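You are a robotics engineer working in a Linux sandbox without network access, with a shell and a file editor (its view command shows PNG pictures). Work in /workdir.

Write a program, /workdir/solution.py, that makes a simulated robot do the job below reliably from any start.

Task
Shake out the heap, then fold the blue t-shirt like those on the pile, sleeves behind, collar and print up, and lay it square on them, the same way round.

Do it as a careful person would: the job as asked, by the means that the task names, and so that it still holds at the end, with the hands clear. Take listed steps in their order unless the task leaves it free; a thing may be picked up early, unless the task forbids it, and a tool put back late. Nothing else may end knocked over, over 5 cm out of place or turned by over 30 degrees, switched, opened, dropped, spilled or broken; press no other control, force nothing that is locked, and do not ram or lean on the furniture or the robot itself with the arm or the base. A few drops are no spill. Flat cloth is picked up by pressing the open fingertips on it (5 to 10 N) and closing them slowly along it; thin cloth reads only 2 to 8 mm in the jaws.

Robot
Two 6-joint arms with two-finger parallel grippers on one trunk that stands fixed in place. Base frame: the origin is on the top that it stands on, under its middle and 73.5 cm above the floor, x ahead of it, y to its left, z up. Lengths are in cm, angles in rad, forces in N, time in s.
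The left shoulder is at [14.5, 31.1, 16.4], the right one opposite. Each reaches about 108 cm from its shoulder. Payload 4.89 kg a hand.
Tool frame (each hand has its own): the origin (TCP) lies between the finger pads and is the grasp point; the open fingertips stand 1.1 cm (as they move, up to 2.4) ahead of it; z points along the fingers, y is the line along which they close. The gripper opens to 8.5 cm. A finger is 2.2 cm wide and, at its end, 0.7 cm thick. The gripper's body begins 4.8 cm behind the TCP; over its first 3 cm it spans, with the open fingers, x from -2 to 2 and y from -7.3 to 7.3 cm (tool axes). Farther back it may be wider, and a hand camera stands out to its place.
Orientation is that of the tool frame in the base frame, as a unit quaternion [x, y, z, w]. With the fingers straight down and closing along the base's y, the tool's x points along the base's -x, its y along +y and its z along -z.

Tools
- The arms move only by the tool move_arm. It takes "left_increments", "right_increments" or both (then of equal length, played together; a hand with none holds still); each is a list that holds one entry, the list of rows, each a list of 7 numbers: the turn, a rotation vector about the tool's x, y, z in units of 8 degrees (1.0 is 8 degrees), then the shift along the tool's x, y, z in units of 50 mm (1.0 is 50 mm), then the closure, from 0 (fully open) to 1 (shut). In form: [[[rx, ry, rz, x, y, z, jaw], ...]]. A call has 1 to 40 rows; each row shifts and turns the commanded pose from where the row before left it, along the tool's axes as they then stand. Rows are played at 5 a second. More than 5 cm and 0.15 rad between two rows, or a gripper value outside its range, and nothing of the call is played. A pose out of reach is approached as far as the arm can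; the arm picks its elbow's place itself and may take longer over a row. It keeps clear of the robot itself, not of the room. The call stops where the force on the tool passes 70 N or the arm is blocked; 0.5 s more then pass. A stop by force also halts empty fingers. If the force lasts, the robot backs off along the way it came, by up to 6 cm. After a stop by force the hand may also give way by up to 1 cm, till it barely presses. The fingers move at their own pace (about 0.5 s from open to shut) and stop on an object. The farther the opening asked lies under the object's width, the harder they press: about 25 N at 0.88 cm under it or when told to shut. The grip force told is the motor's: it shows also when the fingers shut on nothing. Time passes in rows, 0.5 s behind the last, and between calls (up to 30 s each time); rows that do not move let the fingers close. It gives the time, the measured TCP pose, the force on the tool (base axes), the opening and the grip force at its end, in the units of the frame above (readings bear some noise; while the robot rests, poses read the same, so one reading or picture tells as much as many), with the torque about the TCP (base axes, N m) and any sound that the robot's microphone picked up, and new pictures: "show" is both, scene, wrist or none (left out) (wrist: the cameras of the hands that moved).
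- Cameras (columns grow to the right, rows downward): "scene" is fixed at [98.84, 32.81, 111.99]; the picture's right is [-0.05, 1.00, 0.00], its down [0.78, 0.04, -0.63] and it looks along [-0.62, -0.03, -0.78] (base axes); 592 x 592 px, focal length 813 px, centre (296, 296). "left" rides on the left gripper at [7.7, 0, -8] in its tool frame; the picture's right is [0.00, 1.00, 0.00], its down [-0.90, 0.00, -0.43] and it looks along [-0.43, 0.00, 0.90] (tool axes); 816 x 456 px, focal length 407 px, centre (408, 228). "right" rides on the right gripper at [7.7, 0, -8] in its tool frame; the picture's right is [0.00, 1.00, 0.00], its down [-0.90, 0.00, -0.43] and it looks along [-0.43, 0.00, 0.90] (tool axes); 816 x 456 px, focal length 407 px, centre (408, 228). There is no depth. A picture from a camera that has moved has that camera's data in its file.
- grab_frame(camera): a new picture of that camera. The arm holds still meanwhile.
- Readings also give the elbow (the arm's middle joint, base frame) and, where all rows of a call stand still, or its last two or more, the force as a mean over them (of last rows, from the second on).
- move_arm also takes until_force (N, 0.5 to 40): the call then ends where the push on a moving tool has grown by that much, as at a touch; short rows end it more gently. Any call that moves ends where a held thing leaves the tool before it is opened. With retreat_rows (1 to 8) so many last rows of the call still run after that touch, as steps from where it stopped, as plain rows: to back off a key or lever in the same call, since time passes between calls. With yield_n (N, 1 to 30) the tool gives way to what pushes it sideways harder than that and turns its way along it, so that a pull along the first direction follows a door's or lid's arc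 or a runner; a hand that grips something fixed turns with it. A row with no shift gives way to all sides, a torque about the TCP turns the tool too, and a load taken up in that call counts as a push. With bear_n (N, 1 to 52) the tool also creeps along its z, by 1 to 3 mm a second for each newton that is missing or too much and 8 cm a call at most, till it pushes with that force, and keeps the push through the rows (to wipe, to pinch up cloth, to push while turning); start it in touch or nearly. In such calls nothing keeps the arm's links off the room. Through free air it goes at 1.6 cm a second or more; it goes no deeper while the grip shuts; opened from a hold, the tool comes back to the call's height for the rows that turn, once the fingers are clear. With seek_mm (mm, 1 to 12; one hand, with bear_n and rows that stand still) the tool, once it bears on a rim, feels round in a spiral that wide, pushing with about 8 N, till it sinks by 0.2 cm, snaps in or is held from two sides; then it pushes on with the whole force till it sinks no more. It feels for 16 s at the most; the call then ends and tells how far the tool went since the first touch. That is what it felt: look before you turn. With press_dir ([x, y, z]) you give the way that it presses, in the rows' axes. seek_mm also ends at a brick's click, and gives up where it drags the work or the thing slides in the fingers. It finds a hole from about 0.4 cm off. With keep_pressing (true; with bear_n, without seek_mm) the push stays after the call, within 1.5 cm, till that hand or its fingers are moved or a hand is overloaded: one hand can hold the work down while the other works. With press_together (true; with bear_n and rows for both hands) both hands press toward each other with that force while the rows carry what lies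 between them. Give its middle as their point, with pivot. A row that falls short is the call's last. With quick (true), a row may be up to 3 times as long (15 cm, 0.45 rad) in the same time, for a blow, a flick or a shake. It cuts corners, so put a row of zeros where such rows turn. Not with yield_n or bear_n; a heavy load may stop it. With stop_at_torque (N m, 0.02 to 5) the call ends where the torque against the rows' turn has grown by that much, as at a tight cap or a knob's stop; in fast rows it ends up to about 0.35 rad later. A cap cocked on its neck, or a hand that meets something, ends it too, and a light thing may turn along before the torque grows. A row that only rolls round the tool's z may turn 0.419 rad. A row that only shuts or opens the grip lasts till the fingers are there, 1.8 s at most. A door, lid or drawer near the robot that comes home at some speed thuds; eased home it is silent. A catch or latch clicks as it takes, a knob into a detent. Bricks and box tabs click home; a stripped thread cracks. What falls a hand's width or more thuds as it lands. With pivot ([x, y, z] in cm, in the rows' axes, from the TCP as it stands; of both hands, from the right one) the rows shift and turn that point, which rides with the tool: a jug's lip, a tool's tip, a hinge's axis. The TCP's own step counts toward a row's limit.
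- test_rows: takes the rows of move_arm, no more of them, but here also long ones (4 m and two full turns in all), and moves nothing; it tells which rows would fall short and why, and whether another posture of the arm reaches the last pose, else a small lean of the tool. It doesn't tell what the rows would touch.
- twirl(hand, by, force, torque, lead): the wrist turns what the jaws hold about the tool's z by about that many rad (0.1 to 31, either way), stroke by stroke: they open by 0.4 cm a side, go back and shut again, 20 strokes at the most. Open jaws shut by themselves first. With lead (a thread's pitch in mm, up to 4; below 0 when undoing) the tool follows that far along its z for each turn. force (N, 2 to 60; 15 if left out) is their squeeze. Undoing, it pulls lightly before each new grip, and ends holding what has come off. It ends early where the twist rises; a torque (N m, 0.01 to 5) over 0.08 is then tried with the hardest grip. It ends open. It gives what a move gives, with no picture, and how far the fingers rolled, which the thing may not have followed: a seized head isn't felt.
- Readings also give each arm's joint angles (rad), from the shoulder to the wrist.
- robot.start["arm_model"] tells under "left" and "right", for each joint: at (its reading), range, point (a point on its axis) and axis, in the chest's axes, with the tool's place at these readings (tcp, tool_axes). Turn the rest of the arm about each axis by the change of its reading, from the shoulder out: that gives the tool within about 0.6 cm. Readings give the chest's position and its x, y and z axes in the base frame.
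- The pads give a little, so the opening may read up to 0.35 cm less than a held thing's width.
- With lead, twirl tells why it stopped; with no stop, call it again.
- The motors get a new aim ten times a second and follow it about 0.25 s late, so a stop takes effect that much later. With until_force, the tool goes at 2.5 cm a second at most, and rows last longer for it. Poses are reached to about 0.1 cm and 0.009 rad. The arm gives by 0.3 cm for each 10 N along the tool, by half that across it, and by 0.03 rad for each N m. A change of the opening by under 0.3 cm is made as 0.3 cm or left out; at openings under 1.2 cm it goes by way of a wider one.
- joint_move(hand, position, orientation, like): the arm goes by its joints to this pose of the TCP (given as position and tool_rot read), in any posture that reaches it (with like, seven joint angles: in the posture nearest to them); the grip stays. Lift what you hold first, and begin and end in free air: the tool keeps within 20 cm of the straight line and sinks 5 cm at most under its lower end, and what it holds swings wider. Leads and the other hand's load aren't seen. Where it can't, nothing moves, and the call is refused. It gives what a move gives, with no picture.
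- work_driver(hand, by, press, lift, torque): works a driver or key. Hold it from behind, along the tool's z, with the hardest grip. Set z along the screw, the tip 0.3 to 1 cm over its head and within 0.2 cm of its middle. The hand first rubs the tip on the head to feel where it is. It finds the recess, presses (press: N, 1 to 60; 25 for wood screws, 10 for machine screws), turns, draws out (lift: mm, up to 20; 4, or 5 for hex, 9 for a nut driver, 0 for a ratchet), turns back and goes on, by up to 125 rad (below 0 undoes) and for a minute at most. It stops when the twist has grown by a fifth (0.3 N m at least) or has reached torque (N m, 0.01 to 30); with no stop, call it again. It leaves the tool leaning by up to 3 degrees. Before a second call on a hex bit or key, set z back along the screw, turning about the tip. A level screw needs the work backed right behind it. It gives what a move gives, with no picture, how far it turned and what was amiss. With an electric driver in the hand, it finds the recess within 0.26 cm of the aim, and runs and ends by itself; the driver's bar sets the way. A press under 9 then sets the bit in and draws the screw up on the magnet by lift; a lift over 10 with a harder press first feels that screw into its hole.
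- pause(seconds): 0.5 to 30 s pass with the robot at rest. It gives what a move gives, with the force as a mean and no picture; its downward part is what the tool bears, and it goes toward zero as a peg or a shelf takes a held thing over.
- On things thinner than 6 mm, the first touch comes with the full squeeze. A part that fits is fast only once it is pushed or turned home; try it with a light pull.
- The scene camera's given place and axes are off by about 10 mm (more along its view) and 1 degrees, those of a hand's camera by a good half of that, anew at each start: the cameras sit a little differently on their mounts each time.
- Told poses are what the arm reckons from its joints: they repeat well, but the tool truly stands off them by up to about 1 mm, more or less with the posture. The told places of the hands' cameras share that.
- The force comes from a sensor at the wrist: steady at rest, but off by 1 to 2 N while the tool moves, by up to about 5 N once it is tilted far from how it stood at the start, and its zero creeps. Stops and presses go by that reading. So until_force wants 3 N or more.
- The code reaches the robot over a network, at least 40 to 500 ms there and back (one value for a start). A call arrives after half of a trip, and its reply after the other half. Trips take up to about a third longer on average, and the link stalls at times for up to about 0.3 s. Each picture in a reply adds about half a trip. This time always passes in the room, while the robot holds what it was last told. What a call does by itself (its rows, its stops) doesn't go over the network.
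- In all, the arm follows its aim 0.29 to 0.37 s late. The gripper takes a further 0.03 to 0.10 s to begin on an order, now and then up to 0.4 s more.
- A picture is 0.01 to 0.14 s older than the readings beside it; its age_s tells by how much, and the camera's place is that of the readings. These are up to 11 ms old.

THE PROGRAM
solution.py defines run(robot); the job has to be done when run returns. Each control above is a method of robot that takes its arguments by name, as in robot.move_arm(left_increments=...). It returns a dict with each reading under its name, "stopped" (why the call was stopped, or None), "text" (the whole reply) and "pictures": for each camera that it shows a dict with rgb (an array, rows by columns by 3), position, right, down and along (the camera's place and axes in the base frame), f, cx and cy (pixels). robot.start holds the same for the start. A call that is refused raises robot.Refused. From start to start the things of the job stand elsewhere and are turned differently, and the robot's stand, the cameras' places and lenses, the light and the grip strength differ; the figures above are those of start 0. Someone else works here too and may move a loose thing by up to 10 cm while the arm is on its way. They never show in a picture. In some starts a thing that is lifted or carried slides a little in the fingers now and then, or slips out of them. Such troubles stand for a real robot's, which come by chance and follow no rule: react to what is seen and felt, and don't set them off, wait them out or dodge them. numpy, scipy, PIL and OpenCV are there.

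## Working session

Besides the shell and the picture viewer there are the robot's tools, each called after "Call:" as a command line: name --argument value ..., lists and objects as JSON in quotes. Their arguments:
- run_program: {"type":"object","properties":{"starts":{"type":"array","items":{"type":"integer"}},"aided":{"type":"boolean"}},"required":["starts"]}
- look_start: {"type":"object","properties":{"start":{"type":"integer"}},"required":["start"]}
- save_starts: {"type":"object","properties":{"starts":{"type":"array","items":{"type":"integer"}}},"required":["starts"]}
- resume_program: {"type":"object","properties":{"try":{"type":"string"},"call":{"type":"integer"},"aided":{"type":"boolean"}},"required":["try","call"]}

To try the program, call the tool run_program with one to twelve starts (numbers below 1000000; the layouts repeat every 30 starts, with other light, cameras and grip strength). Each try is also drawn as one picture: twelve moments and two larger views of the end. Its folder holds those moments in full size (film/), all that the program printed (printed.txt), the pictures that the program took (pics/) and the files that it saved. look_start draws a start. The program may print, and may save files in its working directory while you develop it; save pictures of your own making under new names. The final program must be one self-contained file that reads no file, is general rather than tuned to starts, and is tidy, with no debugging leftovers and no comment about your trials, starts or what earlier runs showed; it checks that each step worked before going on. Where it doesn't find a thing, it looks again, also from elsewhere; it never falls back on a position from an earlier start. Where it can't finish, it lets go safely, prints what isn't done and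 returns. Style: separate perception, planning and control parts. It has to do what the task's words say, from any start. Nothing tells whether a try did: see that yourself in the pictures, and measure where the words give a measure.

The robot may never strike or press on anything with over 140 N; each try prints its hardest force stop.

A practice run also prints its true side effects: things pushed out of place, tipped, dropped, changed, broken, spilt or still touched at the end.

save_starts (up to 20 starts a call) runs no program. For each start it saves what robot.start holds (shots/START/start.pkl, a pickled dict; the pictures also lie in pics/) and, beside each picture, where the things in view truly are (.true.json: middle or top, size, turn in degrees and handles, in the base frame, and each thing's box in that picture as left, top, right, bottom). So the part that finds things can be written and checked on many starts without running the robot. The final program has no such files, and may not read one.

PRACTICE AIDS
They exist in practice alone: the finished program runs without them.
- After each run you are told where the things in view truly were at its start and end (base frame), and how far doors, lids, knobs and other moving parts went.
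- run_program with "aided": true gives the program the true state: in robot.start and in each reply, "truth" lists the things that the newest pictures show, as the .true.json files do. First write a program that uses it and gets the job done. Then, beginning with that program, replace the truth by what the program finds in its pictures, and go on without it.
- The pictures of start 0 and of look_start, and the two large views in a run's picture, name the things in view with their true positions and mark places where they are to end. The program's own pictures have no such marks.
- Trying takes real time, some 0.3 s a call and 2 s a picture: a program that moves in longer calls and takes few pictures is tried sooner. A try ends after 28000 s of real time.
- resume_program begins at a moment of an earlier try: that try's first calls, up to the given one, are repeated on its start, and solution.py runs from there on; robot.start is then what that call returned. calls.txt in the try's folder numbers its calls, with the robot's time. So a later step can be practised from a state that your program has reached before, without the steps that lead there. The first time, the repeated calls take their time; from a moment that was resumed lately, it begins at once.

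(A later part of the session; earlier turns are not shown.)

```bash
cd /workdir; sed -n 520,1000p solution.py
```

```text
    if not shown.any():
        return False
    blue = cv2.GaussianBlur(blueness(rgb), (0, 0), 1)
    plain = shown & (blue > np.percentile(blue[shown], 75) - 0.15)
    spots = ndimage.binary_fill_holes(plain) & ~plain
    return len(pieces(spots & (blue < np.percentile(blue[shown], 75) - 0.25), 0.2)) >= 3

# ======================================================================================
# Planning: arm poses and paths
# ======================================================================================

FINGERTIP = 2.3                      # from the TCP to the ends of the shut fingers
FULL_OPENING = 8.5
FINGERS_DOWN = Rotation.from_quat([0, 1, 0, 0])
BASES = {"left": np.array([6.0, 42.0]), "right": np.array([6.0, -42.0])}
SHOULDER_Z, UPPER_ARM, FOREARM, SIDESTEP, WRIST, HAND = 16.4, 42.5, 39.2, 13.4, 10.0, 24.2
JOINT_LOW = np.array([-2.85, -1.55, 0.30, -1.05, 0.30, -2.95])
JOINT_HIGH = np.array([2.85, 1.85, 2.78, 4.65, 2.85, 2.95])
BALL_RADII = np.array([7, 6, 6.3, 6.6, 6.6, 5, 5, 5, 6.6, 6.6, 6.6, 4.2, 4.2, 4.2,
                       4.7, 4.7, 4.7, 4.7, 4.7, 4.3, 3.2, 3.2, 2.6, 1.8])
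INNER_BALLS, SHOULDER_BALLS, LINK_BALLS, HAND_BALLS = slice(0, 9), slice(0, 8), slice(5, 19), slice(17, 24)
MAST = np.array([[4.0 - 0.2 * z, 0.0, z] for z in range(4, 100, 8)])
HOVER = 13.0                         # fingertips pass over cloth and pile at this height
APPROACH = 4.0                       # and come down on a pinch slowly from this one
BRISK = dict(step=8.0, turn=0.30)    # the longest rows for empty hands,
CAREFUL = dict(step=4.6, turn=0.14)  # for hands that carry cloth,
GENTLE = dict(step=2.0, turn=0.10)   # where nothing may swing or bump,
CREEPING = dict(step=0.5, turn=0.10)  # and where a touch ends the move
DRAPE = 3.0                          # how far cloth hangs out beyond fingers that lean, for each rad
FRAMES = 6                           # checked poses on each leg of a route
LEANS = np.array([(a, b) for a in range(-80, 81, 10) for b in range(-80, 81, 10) if np.hypot(a, b) < 82]) * DEG


@dataclass
class Grip:
    """Where and how to pinch."""
    point: np.ndarray
    yaw: float
    slack: float                     # how far the hand's yaw may be off
    opening: float = 3.0


@dataclass
class Station:
    """A place of the line between the hands: its middle, height and heading, and a lean to wish for."""
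    middle: np.ndarray
    z: float
    angle: float = np.pi / 2
    lean: tuple = (0, 0)


@dataclass
class Pose:
    """Where the fingertips are, how the hand is turned and leaned, and its opening."""
    point: np.ndarray
    yaw: float                       # the jaws close along direction(yaw + 90 degrees)
    lean: np.ndarray                 # flat vector: the way the fingers point, times the angle
    opening: float
    free: bool = False               # whether the planner may choose another lean

    def rotation(self):
        tilt = Rotation.from_rotvec([self.lean[1], -self.lean[0], 0])
        return tilt * Rotation.from_rotvec([0, 0, self.yaw]) * FINGERS_DOWN

    def tcp(self):
        return self.point - self.rotation().apply([0, 0, FINGERTIP])

    def shifted(self, shift, free=False):
        return replace(self, point=self.point + shift, free=free)

    @staticmethod
    def of_tool(hand, tcp, rotation, opening=None):
        fingers = rotation.apply(UP)
        lean = unit(fingers[:2]) * np.arccos(np.clip(-fingers[2], -1, 1))
        upright = Rotation.from_rotvec([-lean[1], lean[0], 0]) * rotation
        point = tcp + FINGERTIP * fingers
        yaw = heading(-upright.apply([1, 0, 0]))
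        middle = neutral_yaw(hand, tcp - HAND * fingers)
        return Pose(point, middle + wrap(yaw - middle), lean, opening)


def neutral_yaw(hand, point):
    """The yaw that leaves the last joint in the middle of its range."""
    out = point[:2] - BASES[hand]
    offset = np.arcsin(min(1.0, SIDESTEP / np.linalg.norm(out)))
    return heading(out) + (offset if hand == "left" else -offset)


def postures(hand, poses):
    """Joint angles for these poses (elbow up), and balls that cover the arm in each."""
    mirror = np.array([1, 1 if hand == "right" else -1, 1.0])
    leans, yaws = np.array([p.lean for p in poses]), np.array([p.yaw for p in poses])
    tilts = Rotation.from_rotvec(np.column_stack([leans[:, 1], -leans[:, 0], 0 * yaws])).as_matrix()
    axes = tilts @ Rotation.from_rotvec(yaws[:, None] * UP).as_matrix() @ FINGERS_DOWN.as_matrix()
    x, y, z = (axes[:, :, k] * mirror for k in range(3))
    root = at(BASES["right"], SHOULDER_Z)
    tcp = np.array([p.point for p in poses]) * mirror - FINGERTIP * z - root
    wrist = tcp - HAND * z
    radius = np.hypot(wrist[:, 0], wrist[:, 1])
    pan = np.arctan2(wrist[:, 1], wrist[:, 0]) - np.arcsin(np.minimum(1, SIDESTEP / radius))
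    out = np.column_stack([np.cos(pan), np.sin(pan), 0 * pan])
    side = np.cross(UP, out)
    link = unit(np.cross(z, side))
    end = wrist - WRIST * link
    ahead = (end * out).sum(1)
    cosine = (ahead ** 2 + end[:, 2] ** 2 - UPPER_ARM ** 2 - FOREARM ** 2) / (2 * UPPER_ARM * FOREARM)
    bend = np.arccos(np.clip(cosine, -1, 1))
    lift = np.arctan2(ahead, end[:, 2]) - np.arctan2(FOREARM * np.sin(bend), UPPER_ARM + FOREARM * np.cos(bend))
    joints = np.column_stack([
        np.where(radius > SIDESTEP + 3, pan, np.inf), lift, bend,
        lift + bend - np.arctan2(-link[:, 2], (link * out).sum(1)),
        np.arccos(np.clip((z * side).sum(1), -1, 1)),
        np.arctan2((np.cross(x, link) * z).sum(1), -(link * x).sum(1))])
    elbow = UPPER_ARM * (np.sin(lift)[:, None] * out + np.cos(lift)[:, None] * UP)
    fore = end - SIDESTEP * side
    zero = 0 * side
    balls = [zero - 13 * UP, zero - 6 * UP, zero, 10 * side, 15.5 * side]
    balls += [SIDESTEP * side + k * elbow for k in (0.25, 0.5, 0.75)]
    balls += [elbow + k * side for k in (15.5, 8, -1)]
    balls += [elbow + k * (fore - elbow) for k in (0.25, 0.5, 0.75)]
    balls += [fore - side, fore + 6 * side, end, wrist - z, wrist + 6 * z, tcp - 12 * z,
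              tcp - 6 * z + 3.5 * y, tcp - 6 * z - 3.5 * y, tcp + 8.3 * x - 9 * z, tcp - z]
    return joints, (np.stack(balls, 1) + root) * mirror


def gap_between(balls, radii, others, other_radii):
    products = balls @ others.swapaxes(-1, -2)
    squares = (balls ** 2).sum(-1)[..., None] + (others ** 2).sum(-1)[..., None, :] - 2 * products
    return (np.sqrt(np.abs(squares)) - radii[:, None] - other_radii).min(axis=(1, 2))


class Planner:
    """Finds hand poses and paths that keep the arms off the walls and each other."""

    def __init__(self, room):
        self.room = room

    def gaps(self, hand, poses, partner=None):
        """The room (cm) that the arm has in each pose: to its joints' ends, the walls, the table and the robot."""
        joints, balls = postures(hand, poses)
        moving = balls[:, 3:]
        gaps = [np.minimum(joints - JOINT_LOW, JOINT_HIGH - joints).min(1) * 20,
                (moving[..., 0] - BALL_RADII[3:]).min(1) - self.room.back,
                self.room.left - (moving[..., 1] + BALL_RADII[3:]).max(1),
                (balls[:, LINK_BALLS, 2] - BALL_RADII[LINK_BALLS]).min(1) - 8,
                (balls[:, 19:23, 2] - BALL_RADII[19:23]).min(1) + 1,
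                gap_between(balls[:, HAND_BALLS], BALL_RADII[HAND_BALLS],
                            balls[:, INNER_BALLS], BALL_RADII[INNER_BALLS]) - 0.5,
                gap_between(moving, BALL_RADII[3:], MAST, np.full(len(MAST), 5.0))]
        if partner is not None:
            gaps.append(gap_between(balls, BALL_RADII, postures(other(hand), partner)[1], BALL_RADII) - 1.5)
        return np.array(gaps)

    def clearance(self, hand, poses, partner=None):
        return self.gaps(hand, poses, partner).min(0)

    def best_of(self, hand, options, costs, partner=None, rises=(0,)):
        """The cheapest pose that is clear, also when the hands rise by that much, and what it costs."""
        room = np.min([self.clearance(hand, [pose.shifted(UP * rise) for pose in options],
                                      partner and [partner.shifted(UP * rise)]) for rise in rises], axis=0)
        costs = np.where(room > 0.3, costs + 0.12 * np.clip(4 - room, 0, 4) ** 2, np.inf)
        best = int(np.argmin(costs))
        if not np.isfinite(costs[best]):
            raise NoWay(f"the {hand} hand cannot reach {np.round(options[0].point)}")
        return options[best], float(costs[best])

    def is_clear(self, paths, now):
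        """Whether the paths keep all gaps open, or at least no tighter than they are now."""
        for hand, path in paths.items():
            partner = paths.get(other(hand), [now[other(hand)]])
            least = np.minimum(-0.7, self.gaps(hand, [now[hand]], [now[other(hand)]]) - 0.5)
            if (self.gaps(hand, path, partner) < least).any():
                return False
        return True

    def discomfort(self, hand, poses, partners, cloths):
        """What it costs that the arm has little room, or that its shoulder brushes hanging cloth."""
        room = self.clearance(hand, poses, partners)
        costs = 0.05 * np.clip(4 - room, 0, 30) ** 2 + 3 * np.clip(0.5 - room, 0, 30)
        if cloths:
            shoulders = postures(hand, poses)[1][:, SHOULDER_BALLS]
            costs += 0.1 * np.clip(1 - gap_between(shoulders, BALL_RADII[SHOULDER_BALLS], np.array(cloths), 0), 0, None)
        return costs

    def leaned(self, hand, frames, partners, cloths):
        """The frames with their free leans chosen for a smooth path that is clear and near the wishes."""
        if self.discomfort(hand, frames, partners, cloths)[1:].max() < 0.1:
            return frames
        choices = [frame.lean + LEANS[np.linalg.norm(frame.lean + LEANS, axis=1) < 82 * DEG] if frame.free
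                   else frame.lean[None] for frame in frames]
        totals, came_from = np.zeros(1), []
        for k in range(1, len(frames)):
            options = [replace(frames[k], lean=lean) for lean in choices[k]]
            costs = self.discomfort(hand, options, partners and partners[k:k + 1], cloths and cloths[k:k + 1])
            costs += 0.5 * np.linalg.norm(choices[k] - frames[k].lean, axis=1)
            steps = totals[:, None] + 6 * ((choices[k - 1][:, None] - choices[k]) ** 2).sum(-1)
            came_from.append(steps.argmin(0))
            totals = steps.min(0) + costs
        picks = [int(totals.argmin())]
        for links in came_from[::-1]:
            picks.insert(0, links[picks[0]])
        return [replace(frame, lean=leans[k]) for frame, leans, k in zip(frames, choices, picks)]

    def route(self, now, stops, step, turn, swing=False, hanging=False, correct=None):
        """Rows of poses through a list of goals: straight, or swung round the arms' bases.

        correct takes the frames as planned and as wished, and makes up for the leans that the hands had to take.
        """
        moving = [h for h in HANDS if any(h in stop for stop in stops)]
        wishes = {h: [now[h]] for h in HANDS}
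        for stop in stops:
            for hand, frames in wishes.items():
                start, goal = frames[-1], stop.get(hand, frames[-1])
                frames += [replace(blend(hand, start, goal, k / FRAMES, swing), free=True) for k in range(1, FRAMES)]
                frames.append(goal)
        cloths = hanging and [np.array([(a.point + k * (b.point - a.point)) * [1, 1, height]
                                        for k in np.linspace(0, 1, 8) for height in np.linspace(0, 1, 7)])
                              for a, b in zip(*wishes.values())]
        for order in (moving[::-1], moving)[:len(moving)]:
            frames = {h: wishes[h] for h in HANDS if h not in moving}
            for hand in (*order, *order)[:2 * len(order) - 1]:
                frames[hand] = self.leaned(hand, wishes[hand], frames.get(other(hand)), cloths)
            if correct:
                frames = correct(frames, wishes)
            legs = [paced({h: frames[h][k:k + FRAMES + 1] for h in moving}, step, turn)
                    for k in range(0, FRAMES * len(stops), FRAMES)]
            paths = {h: [pose for leg in legs for pose in leg[h]] for h in moving}
            if self.is_clear(paths, now):
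                return paths
        if correct:
            return self.route(now, stops, step, turn, swing, hanging)
        raise NoWay("no clear path")

    def travel(self, now, goals):
        """A route that takes empty hands up, across and down to their goals, together or in turn."""
        raised, over = ({h: p[h].shifted(UP * (HOVER - p[h].point[2]), free=True) if p[h].point[2] < HOVER else p[h]
                         for h in goals} for p in (now, goals))
        plans = [[over]] + [[{h: over[h]} for h in order if h in goals] for order in (HANDS, HANDS[::-1])]
        plans += [[{h: resting_pose(h, now[h].opening) for h in goals}, over]]
        for plan in plans:
            stops = [raised] if any(now[h].point[2] < HOVER - 1 for h in goals) else []
            stops += plan + ([goals] if any(g.point[2] < HOVER for g in goals.values()) else [])
            try:
                return self.route(now, stops, swing=True, **BRISK)
            except NoWay:
                continue
        raise NoWay("no clear way for the hands")

    def pinch_pose(self, hand, grip, flip, partner=None):
        """A pose with both fingertips level on the grip's point, and what it costs."""
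        options, costs = [], []
        middle = neutral_yaw(hand, grip.point)
        for off in np.arange(-6, 7) * 15 * DEG:
            if abs(off) <= grip.slack + 1e-6:
                yaw = middle + wrap(grip.yaw + flip - middle) + off
                for lean in np.arange(-40, 41, 10) * DEG:
                    options.append(Pose(grip.point, yaw, lean * direction(yaw), grip.opening))
                    costs.append(2.5 * abs(off) + 1.5 * abs(lean) + 0.2 * abs(yaw - middle))
        return self.best_of(hand, options, np.array(costs), partner, (0, APPROACH))

    def pinch_poses(self, grips):
        """The ways in which one or both hands can take these grips, each with its cost."""
        ways = []
        for flips in product((0, np.pi), repeat=len(grips)):
            found = []
            for order in permutations(zip(grips, flips)):
                poses, total = {}, 0.0
                try:
                    for hand, flip in order:
                        poses[hand], cost = self.pinch_pose(hand, grips[hand], flip, poses.get(other(hand)))
                        total += cost
                except NoWay:
                    continue
                found.append((total, poses))
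            ways += sorted(found, key=lambda way: way[0])[:1]
        return ways

    def viewpoint(self, eye, target, yaw, partner):
        """A pose of the left hand that looks at target from eye, or from as near to it as it reaches."""
        eye, shares = np.asarray(eye, float), np.linspace(0, 1, 21)
        within_reach = np.array([eye[0], 25.0, 0.7 * eye[2]])
        options = [camera_pose("left", eye + share * (within_reach - eye), target, yaw) for share in shares]
        return self.best_of("left", options, 5 * shares, partner)[0]


def resting_pose(hand, opening=FULL_OPENING):
    """High over the table in front of the hand's own base."""
    return Pose(np.array([44.0, 32.0 if hand == "left" else -32.0, 38.0]), 0.0, np.zeros(2), opening)


def above(poses, height=APPROACH):
    return {hand: pose.shifted(UP * height) for hand, pose in poses.items()}


def blend(hand, a, b, share, swing=False):
    """The pose that share of the way from a to b."""
    point = a.point + share * (b.point - a.point)
    if swing:
        start, end = a.point[:2] - BASES[hand], b.point[:2] - BASES[hand]
        radius = np.linalg.norm(start) * (1 - share) + np.linalg.norm(end) * share
        point = at(BASES[hand] + radius * direction(heading(start) + share * wrap(heading(end) - heading(start))),
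                   point[2])
    return Pose(point, a.yaw + share * (b.yaw - a.yaw), a.lean + share * (b.lean - a.lean), b.opening)


def through(poses, stations, span=None):
    """Goals that take the cloth, held by both hands in these poses, through the stations."""
    line = (poses["left"].point - poses["right"].point)[:2]
    half = (span or np.linalg.norm(line)) / 2
    middle, angle, stops = (poses["left"].point + poses["right"].point) / 2, heading(line), []
    for station in stations:
        turn, shift = wrap(station.angle - angle), at(station.middle, station.z) - middle
        count = 1 + int(abs(turn) / (50 * DEG))
        for _ in range(count):
            middle, angle = middle + shift / count, angle + turn / count
            stops.append({h: Pose(middle + at(sign * half * direction(angle), 0), poses[h].yaw + angle - heading(line),
                                  np.array(station.lean, float), 0.0, True) for h, sign in zip(HANDS, (1, -1))})
    return stops


def keep_hanging_line(way, frames, wishes):
    """Takes both hands back and down by as much as their leans that way hold the cloth out and up."""
    leans = {h: [(pose.lean - wish.lean) @ way for pose, wish in zip(frames[h], wishes[h])] for h in HANDS}
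    outs = np.mean(list(leans.values()), axis=0)
    return {h: [pose.shifted(-DRAPE * at(out * way, 1 - np.cos(lean)))
                for pose, out, lean in zip(frames[h], outs, leans[h])] for h in HANDS}


def keep_pinched_line(way, frames, wishes):
    """Shifts each hand that way, by half of what its lean takes the ridge of cloth between its pads out of line."""
    return {h: [pose.shifted(at((wish.tcp() - pose.tcp())[:2] @ way * way / 2, 0))
                for pose, wish in zip(frames[h], wishes[h])] for h in HANDS}


def paced(frames, step, turn):
    """Even rows along the frames of each hand, none longer than step or turning more than turn."""
    lengths = np.max([[max(np.linalg.norm(b.tcp() - a.tcp()) / step,
                           (a.rotation().inv() * b.rotation()).magnitude() / turn, 1e-6)
                       for a, b in zip(poses, poses[1:])] for poses in frames.values()], axis=0)
    marks = np.append(0, np.cumsum(lengths))
    places = np.interp(np.linspace(0, marks[-1], int(np.ceil(marks[-1])) + 1)[1:], marks, np.arange(len(marks)))
    places = [(min(int(place), len(lengths) - 1), place) for place in places]
    return {h: [blend(h, poses[k], poses[k + 1], place - k) for k, place in places] for h, poses in frames.items()}


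def camera_pose(hand, eye, target, yaw):
    """The pose that puts the hand's camera at eye, looking at target."""
    along = unit(np.asarray(target, float) - eye)
    right = unit(np.cross(along, at(-direction(yaw), 0)))
    axes = np.column_stack([right, np.cross(along, right), along]) @ CAMERA_AXES.T
    rotation = Rotation.from_matrix(axes)
    return Pose.of_tool(hand, np.asarray(eye, float) - rotation.apply(CAMERA_PLACE), rotation, FULL_OPENING)


# ======================================================================================
# Planning: where to hold the shirt and how to lay it down
# ======================================================================================

WIDE_SPAN = 41.0                     # hands that get farther apart than this hold opposite ends
FOLD_GRIP = 5.0                      # an opening that gathers all layers of the halved shirt


@dataclass
class Hold:
    """A pinch for each hand, and the stations that the cloth then goes through."""
    left: np.ndarray
    right: np.ndarray
    stations: list
    opening: float = 3.0
    slack: float = 0.0
    span: float = None               # how far apart the hands will be, if not as they pinch
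    cost: float = 0.0

    def is_like(self, hold):
        return np.linalg.norm(self.left - hold.left) + np.linalg.norm(self.right - hold.right) < 4


@dataclass
class Lane:
    """The free stretch of table left of the pile, where the shirt is laid out."""
    y: float
    front: float
    beside_pile: float

    @staticmethod
    def beside(pile, room):
        free = max(pile.frame.origin[1] + 15, -12)
        return Lane(min(free + 21, 27), min(room.front, 53), free)

    def outward(self, shift, depth, start, end, spare):
        """Stations that let cloth of that depth hang free, then lay it from x = start to x = end."""
        middle, inner, outer = (np.array([x, self.y + shift]) for x in (36.0, start, end))
        return [Station(middle, depth + spare + 5), Station(inner, depth + spare + 1),
                Station(inner, depth), Station(outer, 1.0)]

    def spreading(self, span):
        """Cloth held by opposite ends hangs less deep than otherwise."""
        depth, start = (33, 17) if span > WIDE_SPAN else (39, 13)
        return self.outward(0, depth, start, self.front - 3, 0)

    def flattening(self):
        """For the shirt held by its hem, which ends up over the table's edge."""
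        return self.outward(-2, SHIRT_LENGTH, 12.5, self.front + 5.5, 3)

    def halving(self):
        """For the shirt held across its middle."""
        return self.outward(-1, SHIRT_LENGTH / 2 + 2, 20, self.front - 4.5, 4)

    def turnings(self):
        """Ways to lay the shirt held by its hem crosswise, so that the hands can then change corners."""
        end = max(self.beside_pile + 6, 8)
        return [[Station(np.array([x, end + shift]), z, angle)
                 for shift, z in ((22, SHIRT_LENGTH + 1), (22, 24), (0, 1))]
                for x, angle in product((34.0, 36.0), (0.0, np.pi))]


def either_way(a, b, *details, **more):
    return [Hold(a, b, *details, **more), Hold(b, a, *details, **more)]


def spreading_holds(tips, lane, down=None, ends=None, keep=None):
    """Holds that open a crumpled shirt further.

    With nothing known, they take the tips farthest apart. If the way down from its collar is known, they take the
    sleeves. If it was just laid down by these ends, what hung lowest is a corner of the shirt: they take that,
    and the end to keep or else the one farther from it.
    """
    pairs = [(-0.5 * np.linalg.norm(a - b), a, b) for a, b in combinations(tips, 2)]
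    if down is not None and len(tips):
        pairs.append((-60, *(tips[np.argmax(tips @ (sign * across(down) - 0.3 * down))] for sign in (1, -1))))
    if ends is not None and len(tips):
        depths = np.abs((tips - ends[0]) @ across(unit(ends[1] - ends[0])))
        apex = tips[np.argmax(depths)]
        if depths.max() > 9:
            outward = [unit(end - np.mean(ends, 0)) for end in ends]
            partners = [tips[np.argmax(tips @ way)] for way in outward]
            pairs += [(-40 - 5 * (k == keep) - 0.1 * np.linalg.norm(apex - tip), apex, tip)
                      for k, tip in enumerate(partners)]
    holds = []
    for cost, a, b in sorted(pairs, key=lambda pair: pair[0]):
        ways = either_way(a, b, lane.spreading(WIDE_SPAN + 5), slack=60 * DEG, span=WIDE_SPAN + 5, cost=2 * cost)
        if np.linalg.norm(a - b) > 14 and len(holds) < 10 and not any(ways[0].is_like(hold) for hold in holds):
            holds += ways
    return holds


def hem_holds(shirt, hem, lane, left_near=None):
    """Holds at the hem's two corners; the left hand takes the one by left_near, if that is given."""
    a, b = hem
    along = unit(b - a)
    a, b = (shirt.nearest(corner + 1.5 * (across(along) + sign * along), 1.4) for corner, sign in ((a, 1), (b, -1)))
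    holds = either_way(a, b, lane.flattening(), slack=45 * DEG)
    if left_near is None:
        return holds
    return [min(holds, key=lambda hold: np.linalg.norm(hold.left - left_near))]


def halving_holds(shirt, pile, lane):
    """The hold at both sides of the flat shirt, on the line where the pile's shirts are folded under."""
    down = pile.half[0] + 0.2
    left, right = (shirt.frame.outer([down, shirt.reach(down, 0, sign * SIDEWAYS) - 1.5 * sign]) for sign in (1, -1))
    return [Hold(left, right, lane.halving(), slack=15 * DEG)]


def zigzag(pile, side, middle, turn):
    """The stations that lay the halved shirt, held along one side's fold line, on the pile.

    The far side touches down first, with its stiff lower end led a little ahead, and the chest is laid back
    over it. The near side is drawn under at the end, by fingers that lean so as to lay their pinch flat.
    """
    half, top = pile.half[1], pile.top + 0.8
    turning_z = top + 2 * half + 2.1 - FOLD_GRIP / 2
    inward = -side * pile.frame.axes[1]
    places = ((5.3, top + 37, 0, 0), (5.3, turning_z + 16, -5, 0), (-0.7 - half, turning_z, -5, 0),
              (half - 1.4, top + 1, 1, 40))
    return [Station(pile.frame.outer([middle, side * sideways]), z, pile.frame.angle + turn + side * skew * DEG,
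                    tuple(lean * DEG * inward)) for sideways, z, skew, lean in places]


def stacking_holds(shirt, pile):
    """Holds along either side's fold line of the halved shirt; the soft collar end gathers more and is held wider."""
```

```bash
cd /workdir; sed -n 1000,1505p solution.py
```

```text
    """Holds along either side's fold line of the halved shirt; the soft collar end gathers more and is held wider."""
    holds = []
    for side in (1, -1):
        line = side * pile.half[1]
        collar_end = max(-pile.half[0], shirt.reach(0, line, -DOWN)) + 2.0
        fold_end = shirt.reach(0, line, DOWN) - 1.8
        overhang = shirt.reach(0, 0, DOWN) - pile.half[0]
        middle = (collar_end + fold_end) / 2 - overhang / 2 - 0.8
        ends = [shirt.frame.outer([down, line + side * out]) for down, out in ((collar_end, 0.45), (fold_end, -0.45))]
        lifted = shirt.frame.outer([middle, line - side * 8])
        for left, right, turn in ((*ends, np.pi), (*ends[::-1], 0.0)):
            stations = [Station(lifted, z, shirt.frame.angle + turn) for z in (26, pile.top + 38)]
            holds.append(Hold(left, right, stations + zigzag(pile, side, middle, turn), FOLD_GRIP,
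                              cost=0 if side == 1 else 4))
    return holds


def patting_grips(pile, bump):
    """Where the open fingertips press a bump down: from the shirt's middle outward."""
    down, sideways = np.clip(bump, [5.5, 1.5] - pile.half, pile.half - [5.5, 1.5])
    return [Grip(at(pile.frame.outer([down, sideways - np.sign(sideways) * inside]), pile.top),
                 pile.frame.angle + np.pi / 2, 30 * DEG, 6.5) for inside in (2, 0)]


def just_lifted(poses):
    left, right = (poses[hand].point for hand in HANDS)
    return Station((left + right)[:2] / 2, 5, heading(left - right))


def thinned(path, most):
    return [path[k] for k in np.unique(np.linspace(0, len(path) - 1, most).round().astype(int))]


def choose_hold(planner, now, holds, failed, can_play):
    """The cheapest hold that both hands can take and carry through its stations, and the hands' poses for it.

    Holds like those that failed twice come last.
    """
    ways = []
    for hold in holds:
        line = heading(hold.left - hold.right)
        turn = abs(wrap(hold.stations[-1].angle - line))
        if turn < 135 * DEG:
            grips = {hand: Grip(at(point, 0), line, hold.slack, hold.opening)
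                     for hand, point in zip(HANDS, (hold.left, hold.right))}
            doubt = 100 * (sum(hold.is_like(earlier) for earlier in failed) // 2)
            ways += [(cost + hold.cost + 0.3 * turn + doubt, hold, poses) for cost, poses in planner.pinch_poses(grips)]
    for _, hold, poses in sorted(ways, key=lambda way: way[0])[:12]:
        try:
            approach = planner.travel(now, above(poses))
            carry = planner.route(poses, through(poses, [just_lifted(poses), *hold.stations], hold.span),
                                  hanging=True, **CAREFUL)
        except NoWay:
            continue
        if can_play({hand: thinned(approach[hand], 13) + [poses[hand]] + thinned(carry[hand], 26) for hand in HANDS}):
            return hold, poses
    raise NoWay("no hold for both hands")


def choose_stations(planner, poses, ways, span, can_play):
    """Of these lists of stations, the first that both hands can carry the cloth through with room to spare."""
    routes = []
    for stations in ways:
        with suppress(NoWay):
            paths = planner.route(poses, through(poses, stations, span), hanging=True, **CAREFUL)
            room = min(planner.clearance(hand, paths[hand], paths[other(hand)]).min() for hand in HANDS)
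            routes.append((min(room, 0.8), stations, paths))
    for _, stations, paths in sorted(routes, key=lambda route: -route[0]):
        if can_play({hand: thinned(paths[hand], 40) for hand in HANDS}):
            return stations
    raise NoWay("no clear way to lay the shirt down")


def choose_pinch(planner, grips, partners):
    """The hand and pose for the first of these grips that either hand reaches well."""
    ways = []
    for (rank, grip), hand, flip in product(enumerate(grips), HANDS, (0, np.pi)):
        try:
            pose, cost = planner.pinch_pose(hand, grip, flip, partners[other(hand)])
        except NoWay:
            continue
        ways.append((cost + 0.5 * rank, hand, pose))
    if not ways:
        raise NoWay("neither hand reaches the shirt")
    return min(ways, key=lambda way: way[0])[1:]


def trailing(hand, lane):
    """Goals that let the shirt hang from one hand and then trail it out along the lane."""
    y = lane.y if hand == "left" else lane.y - 9
    points = (np.array(point) for point in ((36.0, y, 52), (22.0, y, 42), (lane.front - 3, y, 1.5)))
    return [{hand: Pose(point, neutral_yaw(hand, point), np.zeros(2), 0.0, True)} for point in points]

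# ======================================================================================
# Control: moving the hands
# ======================================================================================

PRESS = 7.0                          # N, for pinching flat cloth
PAT = 4.0                            # N, for smoothing it down


class Hands:
    """Plays planned paths on the robot and keeps track of what the hands do."""

    def __init__(self, robot, planner):
        self.robot, self.planner, self.readings = robot, planner, robot.start
        self.opening = {h: 0.0 if robot.start[f"{h}_width"] < 2 else robot.start[f"{h}_width"] for h in HANDS}
        self.misses = 0                  # pinches in a row that came up empty

    def tool(self, hand):
        return np.array(self.readings[f"{hand}_position"], float), Rotation.from_quat(self.readings[f"{hand}_tool_rot"])

    def pose(self, hand):
        return Pose.of_tool(hand, *self.tool(hand), self.opening[hand])

    def poses(self):
        return {h: self.pose(h) for h in HANDS}

    def holds(self, hand):
        return self.opening[hand] == 0 and self.readings[f"{hand}_width"] > 0.07

    def rows(self, hand, path):
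        place, rotation = self.tool(hand)
        rows = []
        for pose in path:
            turn = (rotation.inv() * pose.rotation()).as_rotvec() / (8 * DEG)
            shift = rotation.inv().apply(pose.tcp() - place) / 5
            closure = np.clip(1 - pose.opening / FULL_OPENING, 0, 1)
            rows.append([float(v) for v in (*turn, *shift, closure)])
            place, rotation = pose.tcp(), pose.rotation()
        return rows

    def can_play(self, paths):
        """Whether the robot itself finds all rows of these paths within reach."""
        try:
            reply = self.robot.test_rows(**{f"{h}_increments": [self.rows(h, path)] for h, path in paths.items()})
        except self.robot.Refused:
            return True
        return "fall short" not in reply["text"]

    def play(self, paths, rest=0, exact=True, **options):
        """Plays rows of poses; unless the call is meant to end early, it has to arrive."""
        paths = {h: path + path[-1:] * rest for h, path in paths.items()}
        count = len(next(iter(paths.values())))
        for start in range(0, count, 38):
            part = {h: path[start:start + 38] for h, path in paths.items()}
            rows = {h: self.rows(h, path) for h, path in part.items()}
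            longest = np.abs([[np.linalg.norm(r[:3]) * 8 * DEG / 0.15, np.linalg.norm(r[3:6])]
                              for hand_rows in rows.values() for r in hand_rows]).max()
            extra = {"quick": True} if longest > 0.995 else {}
            try:
                self.readings = self.robot.move_arm(**{f"{h}_increments": [r] for h, r in rows.items()},
                                                    **options, **extra)
            except self.robot.Refused as refusal:
                raise NoWay(str(refusal))
            for hand, path in part.items():
                self.opening[hand] = path[-1].opening
            if exact:
                for hand, path in part.items():
                    if np.linalg.norm(self.tool(hand)[0] - path[-1].tcp()) > 1.5:
                        raise Setback(f"the {hand} hand fell short ({self.readings['stopped']})")

    def move(self, *stops, pace=CAREFUL, hanging=False, correct=None, **options):
        self.play(self.planner.route(self.poses(), stops, hanging=hanging, correct=correct, **pace), **options)

    def travel(self, goals):
        self.play(self.planner.travel(self.poses(), goals))

    def untwist(self, hand):
        """Brings a wrist that stands the other way round into the usual posture."""
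        if self.readings[f"{hand}_joint angles"][5] > 0:
            return
        pose = resting_pose(hand, self.opening[hand])
        joints = [float(v) for v in postures(hand, [pose])[0][0]]
        try:
            self.readings = self.robot.joint_move(hand=hand, position=[float(v) for v in pose.tcp()],
                                                  orientation=[float(v) for v in pose.rotation().as_quat()],
                                                  like=joints[:2] + [0.0] + joints[2:])
        except self.robot.Refused as refusal:
            raise NoWay(str(refusal))

    def pinch(self, poses):
        """Presses the open fingertips on the cloth and shuts them slowly along it."""
        self.travel(above(poses))
        self.move(above(poses, 0.5), pace=GENTLE, exact=False)
        paths = {h: [replace(self.pose(h), opening=p.opening * share) for share in (1, 1, 0.6, 0.3, 0)]
                 for h, p in poses.items()}
        self.play(paths, rest=5, exact=False, bear_n=PRESS)
        self.play({h: [self.pose(h).shifted(UP * 0.6)] for h in poses}, rest=3, exact=False)
        self.misses = 0 if all(self.holds(h) for h in poses) else self.misses + 1
        if self.misses:
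            raise Setback("a pinch came up empty")

    def pat(self, hand, pose):
        """Brings the open fingertips down toward the pose until they press lightly, and lifts them again."""
        over = above({hand: pose}, 6.0)
        self.travel(over)
        self.move({hand: pose}, pace=CREEPING, exact=False, until_force=PAT)
        self.move(over)

    def let_go(self, hands=HANDS, opening=2.5):
        """Opens the fingers a little and draws them out along their own line."""
        paths = {}
        for hand in hands:
            pose = replace(self.pose(hand), opening=opening)
            back = -pose.rotation().apply(UP)
            paths[hand] = [pose, pose, pose.shifted(2 * back), pose.shifted(4 * back + UP * 2)]
        self.play(paths, exact=False)

    def carry(self, stations, span=None, **options):
        """Takes the cloth that hangs from both hands through the stations."""
        self.move(*through(self.poses(), stations, span), hanging=True, **options)
        if not all(self.holds(h) for h in HANDS):
            raise Setback("the cloth slipped out of a hand")

    def span(self):
        return float(np.linalg.norm(self.pose("left").point - self.pose("right").point))

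    def shake(self, hands):
        beats = [(3, 0, 7), (-3, 0, -5)] * 2 + [(0, 0, 0)]
        self.play({h: [self.pose(h).shifted(np.array(beat)) for beat in beats] for h in hands}, exact=False)

# ======================================================================================
# The job
# ======================================================================================

MOST_STEPS = 36
MOST_SETBACKS = 10
STEPS_TO_REFOLD = 12
PILE_VIEWS = (((0, 6), -60 * DEG), ((10, 8), 60 * DEG), ((6, 0), 0.0))       # the camera's offset and the hand's yaw


@dataclass
class Laid:
    """How the shirt was last put down: by which step, from which two places, and which of them was a corner."""
    step: str = "nothing"
    ends: np.ndarray = None
    corner: int = None


class Job:
    """Looks at the shirt, does the step that its state calls for, and so on until it lies on the pile."""

    def __init__(self, robot):
        self.robot = robot
        left = robot.start["left_position"][1]
        self.planner = Planner(Room(front=52.0, left=max(54.0, left + 6), back=BACK_LIMIT))
        self.hands = Hands(robot, self.planner)
        self.mount, self.pile, self.laid = np.zeros(6), None, Laid()
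        self.failed = []                 # holds tried since the shirt was last lifted

    @property
    def room(self):
        return self.planner.room

    @property
    def lane(self):
        return Lane.beside(self.pile, self.room)

    def parked(self, hand):
        beyond_pile = self.pile.frame.origin[1] - 18 if self.pile else 0
        y = min(40.0, self.room.left - 25) if hand == "left" else min(-45.0, beyond_pile)
        return Pose(np.array([44.0, y, 46.0]), 0.0, np.zeros(2), 3.0)

    def picture(self, eye, target, yaw=0.0):
        """A picture from the left hand, with the right one out of the way."""
        parked = self.parked("right")
        self.hands.travel({"left": self.planner.viewpoint(eye, target, yaw, parked), "right": parked})
        return self.robot.grab_frame(camera="left")["pictures"]["left"]

    def top_view(self, data, z):
        return TopView(Picture(data, self.mount), z)

    def over_table(self, y):
        return self.picture([self.room.front - 9, y, 62], [self.room.front - 11, y, 0])

    def over_pile(self, aside, yaw):
        middle = self.pile.frame.origin
        return self.picture(at(middle + aside, 42), at(middle, self.pile.top), yaw)

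    def survey(self):
        """Finds the table's edges and the pile, and calibrates the left camera on the pile's print."""
        for hand in HANDS:
            self.hands.untwist(hand)
        for y in (20, 10, 28):
            table = self.over_table(y)
            room = find_room(self.top_view(table, 0))
            if room:
                self.planner.room = room
                break
        else:
            raise Setback("the table's edges were not found")
        for y in (-8, -30, 15, -50):
            pictures = [self.picture([44, 6, 58], [36, y, 0])]
            self.pile = find_pile(self.top_view(pictures[0], 4.0))
            if self.pile is None:
                continue
            pictures += [self.over_pile(*place) for place in PILE_VIEWS]
            fit = calibrate(pictures, self.pile)
            if fit and fit[2] < 0.1:
                self.mount = fit[0]
                self.pile = find_pile(self.top_view(pictures[-1], fit[1]))
                if self.pile:
                    self.planner.room = find_room(self.top_view(table, 0)) or room
                    return
        raise Setback("the pile was not found")

    def check_pile(self):
        """Finds the pile's print again, in case the pile was moved; tells whether it shows."""
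        for place in PILE_VIEWS[::-1]:
            view = self.top_view(self.over_pile(*place), self.pile.top)
            match = match_print(self.pile.marks, view.marks(view.cloth() & self.pile.covers(CELLS, 11)))
            if match is not None and len(match.pairs) >= 6 and match.misfit < 0.2:
                self.pile = replace(self.pile, frame=match.frame)
                return True
        return False

    def look(self):
        """The shirt, seen from over the lane or elsewhere; a small heap is seen again from right above."""
        for shift in (0, 16, -16):
            shirt = find_shirt(self.top_view(self.over_table(self.lane.y + shift), 0.6), self.pile, self.room)
            if shirt is None:
                continue
            size = np.ptp(shirt.points, axis=0)
            if size.max() < 30 or shirt.cut.sum() > 3 * SCALE ** 2:
                height = np.clip(1.1 * size.max() + 14, 42, 62)
                data = self.picture(at(shirt.centre + [0.15 * height, 0], height), at(shirt.centre + [4, 0], 0))
                shirt = find_shirt(self.top_view(data, 0.6), self.pile, self.room) or shirt
            return shirt
        return None

    def tips(self, shirt):
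        """Where to pinch the crumpled shirt: deeper in after a miss, as a high heap shows wider than it is."""
        return shirt.tips(1.0 + 1.2 * min(self.hands.misses, 2))

    def take(self, holds):
        """Pinches the best of the holds and lifts the shirt to its first station."""
        hold, poses = choose_hold(self.planner, self.hands.poses(), holds, self.failed, self.hands.can_play)
        self.failed.append(hold)
        self.hands.pinch(poses)
        self.laid, span = Laid(), self.hands.span()
        self.hands.carry([just_lifted(self.hands.poses()), hold.stations[0]], span)
        self.failed.clear()
        return hold, span

    def put_down(self, step, stations, span, corner=None, **options):
        self.hands.carry(stations, span, **options)
        self.laid = Laid(step, np.array([self.hands.pose(hand).point[:2] for hand in HANDS]), corner)
        self.hands.let_go()

    def shake_out(self, shirt):
        """Takes the shirt by two tips, pulls it taut, shakes it and spreads it out."""
        ends = self.laid.ends if self.laid.step == "shaken out" else None
        outward = direction(0) if self.laid.step in ("laid flat", "halved") else None
        down = shirt.frame.axes[0] if shirt.frame else outward
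        hold, _ = self.take(spreading_holds(self.tips(shirt), self.lane, down, ends, self.laid.corner))
        corner = None
        if ends is not None:
            corner = int(np.argmax([np.linalg.norm(ends - point, axis=1).min() for point in (hold.left, hold.right)]))
        self.hands.carry(hold.stations[:1], 1.2 * SHIRT_LENGTH, exact=False, until_force=3)
        span = self.hands.span() - 1
        stations = self.lane.spreading(span)
        self.hands.carry(stations[:1], span)
        self.hands.shake(HANDS)
        self.put_down("shaken out", stations[1:], span, corner)

    def lay_flat(self, shirt, hem):
        """Shakes the shirt by its hem and lays it face up; if it would lie face down, lays it to change hands."""
        turned, face_down = self.laid.step == "turned", self.laid.step == "laid flat" and not len(shirt.marks)
        hold, span = self.take(hem_holds(shirt, hem, self.lane, self.laid.ends[1] if turned else None))
        self.hands.shake(HANDS)
        scene = Picture(self.robot.grab_frame(camera="scene")["pictures"]["scene"])
        if face_down or shows_print(scene, *(self.hands.pose(hand).point for hand in HANDS)):
            way = choose_stations(self.planner, self.hands.poses(), self.lane.turnings(), span, self.hands.can_play)
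            self.put_down("turned", way, span)
        else:
            self.put_down("laid flat", hold.stations[1:], span + 0.7)

    def fold_in_half(self, shirt):
        """Lifts the flat shirt across its middle and lays it down with its lower half underneath."""
        hold, span = self.take(halving_holds(shirt, self.pile, self.lane))
        self.put_down("halved", hold.stations[1:], span + 0.5)

    def fold_onto_pile(self, shirt):
        """Folds both sides and sleeves behind while it lays the halved shirt on the pile."""
        hold, span = self.take(stacking_holds(shirt, self.pile))
        sideways, taut = self.pile.frame.axes[1], span + 1
        self.hands.carry(hold.stations[1:3], taut, rest=10)
        self.hands.carry(hold.stations[3:5], taut, rest=2, pace=GENTLE, correct=partial(keep_hanging_line, sideways))
        self.put_down("stacked", hold.stations[5:], taut, pace=GENTLE, correct=partial(keep_pinched_line, sideways))

    def one_hand(self, grips):
        """The hand and pose for one of these grips; the other hand gets out of the way."""
        hand, pose = choose_pinch(self.planner, grips, {hand: self.parked(hand) for hand in HANDS})
        self.hands.travel({other(hand): self.parked(other(hand))})
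        return hand, pose

    def inspect(self):
        """Where the shirt on the pile stands up, and what is wrong with it."""
        pictures = [Picture(self.over_pile(*place), self.mount) for place in PILE_VIEWS]
        relief = Relief(pictures, self.pile)
        return relief.bumps(), fault_on_pile(TopView(pictures[-1], self.pile.top + 1.8), relief, self.pile)

    def smooth_down(self):
        """Pats the shirt on the pile where it stands up; tells what is then wrong with it, or None."""
        bumps, fault = self.inspect()
        for bump in bumps:
            for grip in patting_grips(self.pile, bump):
                with suppress(Setback):
                    self.hands.pat(*self.one_hand([grip]))
        return self.inspect()[1] if bumps else fault

    def trail_out(self, hand):
        """Shakes the shirt that hangs from one hand, and trails it out along the lane."""
        self.hands.travel({other(hand): self.parked(other(hand))})
        stops = trailing(hand, self.lane)
        pose = self.hands.pose(hand)
        self.hands.move({hand: pose.shifted(UP * max(30 - pose.point[2], 0), free=True)}, stops[0])
        self.hands.shake([hand])
        self.hands.move(*stops[1:])
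        self.hands.let_go([hand])
        self.laid = Laid("trailed out")

    def fetch(self, points, z=0.0):
        """Picks the shirt up with one hand at one of these points and brings it into the lane."""
        hand, pose = self.one_hand([Grip(at(point, z), 0.0, 90 * DEG) for point in points])
        self.hands.pinch({hand: pose})
        self.trail_out(hand)

    def recover(self):
        """Empties the hands after a setback; a shirt that hangs from one is laid down first."""
        hand = next((hand for hand in HANDS if self.hands.holds(hand) and self.hands.pose(hand).point[2] > 9), None)
        if hand:
            self.hands.let_go([other(hand)])
            with suppress(Setback):
                return self.trail_out(hand)
            with suppress(Setback):
                pose = self.hands.pose(hand)
                self.hands.move({hand: pose.shifted(UP * (HOVER - pose.point[2]), free=True)})
        busy = [hand for hand, pose in self.hands.poses().items() if pose.opening == 0 or pose.point[2] < APPROACH]
        if busy:
            self.hands.let_go(busy)

    def take_off_pile(self):
        """Brings the shirt back from the pile into the lane."""
        places = ((0, 0), (4, 0), (-4, 0), (0, 4), (0, -4))
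        self.fetch([self.pile.frame.outer(place) for place in places], self.pile.top + 1)

    def step(self):
        """Does what the shirt's state calls for."""
        last = self.laid.step
        if last == "stacked":
            return self.take_off_pile()
        pile_shows, shirt = self.check_pile(), self.look()
        if shirt is None and pile_shows:
            raise Setback("the shirt was not found")
        if shirt is None:
            return self.take_off_pile()
        hem = find_hem(shirt, self.room, by_shape=last not in ("laid flat", "halved"),
                       laid=self.laid.ends if last == "turned" else None)
        try:
            if self.hands.misses > 2:
                self.shake_out(shirt)
            elif last == "halved" and pile_shows and lies_halved(shirt, self.pile):
                self.fold_onto_pile(shirt)
            elif last == "laid flat" and lies_flat(shirt, self.pile):
                self.fold_in_half(shirt)
            elif hem:
                self.lay_flat(shirt, hem)
            else:
                self.shake_out(shirt)
        except NoWay:
            if any(self.hands.holds(hand) for hand in HANDS):
                raise
            self.fetch(sorted(self.tips(shirt), key=lambda tip: -np.linalg.norm(tip - shirt.centre)))

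    def work(self):
        self.survey()
        setbacks = 0
        for steps_left in reversed(range(MOST_STEPS)):
            try:
                self.step()
            except Setback as setback:
                self.recover()
                setbacks += 1
                if setbacks == MOST_SETBACKS:
                    raise
                print(f"setback: {setback}")
                continue
            print(f"shirt {self.laid.step}")
            if self.laid.step == "stacked":
                fault = self.smooth_down()
                if fault is None:
                    return
                if steps_left < STEPS_TO_REFOLD:
                    raise Setback(f"the shirt is on the pile, but {fault}")
                print(f"{fault}: folding it again")
        raise Setback("the shirt is not folded on the pile")


def run(robot):
    job = Job(robot)
    try:
        job.work()
    except Setback as setback:
        print(f"Not done: {setback}.")
```

```bash
cd /workdir; tail -n 15 solution.py; cat dev/clean.py | head -80
```

```text
                fault = self.smooth_down()
                if fault is None:
                    return
                if steps_left < STEPS_TO_REFOLD:
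                    raise Setback(f"the shirt is on the pile, but {fault}")
                print(f"{fault}: folding it again")
        raise Setback("the shirt is not folded on the pile")


def run(robot):
    job = Job(robot)
    try:
        job.work()
    except Setback as setback:
        print(f"Not done: {setback}.")
#!/usr/bin/env python3
"""clean.py run [starts]: measure all inspections of a clean run from its pictures"""
import sys,os,pickle,glob; sys.path.insert(0,'/workdir/dev')
from looks import *
from fin2 import runs,pileview
from rel import relief0
def yaw(p): return np.degrees(np.arctan2(p['right'][1],p['right'][0]))-90
def recover(d):
    fs=[f for f in sorted(glob.glob(d+'/pics/*_left.png')) if not os.path.basename(f).startswith('000')]
    P=[load(f) for f in fs]
    tri=[i for i in range(len(P)-2) if -85<yaw(P[i])<-35 and 35<yaw(P[i+1])<85 and abs(yaw(P[i+2]))<20]
    i=tri[0]
    pile=find_pile(TopView(Picture(P[i-1]),4.0)); fit=calibrate(P[i-1:i+3],pile); mount=fit[0]
    pile=find_pile(TopView(Picture(P[i+2],mount),fit[1]))
    room=find_room(TopView(Picture(P[0],mount),0))
    out=[]
    for j in tri[1:]:
        # newest pile check before it
        for k in range(j-1,0,-1):
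            if abs(P[k]['position'][2]-42)<3 and abs(yaw(P[k]))<20 and np.linalg.norm(P[k]['position'][:2]-pile.frame.origin-[6,0])<12 and k-2 not in tri[1:]:
                v=TopView(Picture(P[k],mount),pile.top)
                m=match_print(pile.marks,v.marks(v.cloth()&pile.covers(CELLS,11)))
                if m is not None and len(m.pairs)>=6 and m.misfit<0.2: pile=replace(pile,frame=m.frame); break
        out.append((os.path.basename(fs[j])[:3],pile,[Picture(x,mount) for x in P[j:j+3]]))
    return mount,pile,room,fs,P,out
def measure(t,pile,pics):
    v=TopView(pics[2],6.8); mask=max(pieces(opened(v.cloth(),0.4),100),key=lambda p:pile.covers(CELLS[p],0).sum())
    m=match_print(pile.marks,v.marks(mask)); v=TopView(pics[2],5.8); mask=max(pieces(opened(v.cloth(),0.4),100),key=lambda p:pile.covers(CELLS[p],0).sum()); b=Blob(mask); F=pile.frame
    far=[F.inner(b.edge(F.outer([u,0]),-F.axes[1]))[1] for u in (-7,0,7)]; near=[F.inner(b.edge(F.outer([u,0]),F.axes[1]))[1] for u in (-7,0,7)]
    bot=[F.inner(b.edge(F.outer([0,u]),F.axes[0]))[0] for u in (-6,0,6)]; top=[F.inner(b.edge(F.outer([0,u]),-F.axes[0]))[0] for u in (-7,0,7)]
    R=Relief(pics,pile); v=TopView(pics[2],pile.top+1.8); f=fault_on_pile(v,R,pile)
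    mask=max(pieces(opened(v.cloth(),0.4),100),key=lambda p:pile.covers(CELLS[p],0).sum()); o=F.inner(CELLS[opened(mask,0.8)])
    pr=f"{F.inner(m.frame.origin).round(1)} {wrap(m.frame.angle-F.angle)/DEG:.1f}" if m else None
    print(t,f"print {pr} far {np.round(far,1)} near {np.round(near,1)} bot {np.round(bot,1)} top {np.round(top,1)} hmax {R.heights.max()+pile.top:.1f} over {(-o.min(0)-pile.half).round(1)}{(o.max(0)-pile.half).round(1)}",f)
if __name__=='__main__':
    ims=[]
    for d in runs(sys.argv[1],sys.argv[2:]):
        out=recover(d)[-1]
        for n,(t,pile,pics) in enumerate(out):
            if not os.environ.get('ALL') and n+1<len(out) and int(out[n+1][0])-int(t)<90: continue
            t=d.split('start')[-1]+'.'+t; col=[]
            m=pileview(pics[2],pile,6.0); cv2.putText(m,t,(4,16),0,0.6,(0,0,0),3);cv2.putText(m,t,(4,16),0,0.6,(255,255,255),1); col.append(m)
            h,s=relief0(pics,pile,np.arange(-1,11,0.25)); m=np.ascontiguousarray(cv2.applyColorMap(np.clip((h-2)*32,0,255).astype('u1'),cv2.COLORMAP_TURBO)[...,::-1])
            cv2.rectangle(m,(round((15-9.45)*10),round((16-11.85)*10)),(round((15+9.45)*10),round((16+11.05)*10)),(255,255,255),1); col.append(m)
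            ims.append(np.vstack(col)); measure(t,pile,pics)
    sheet(ims,6)
```

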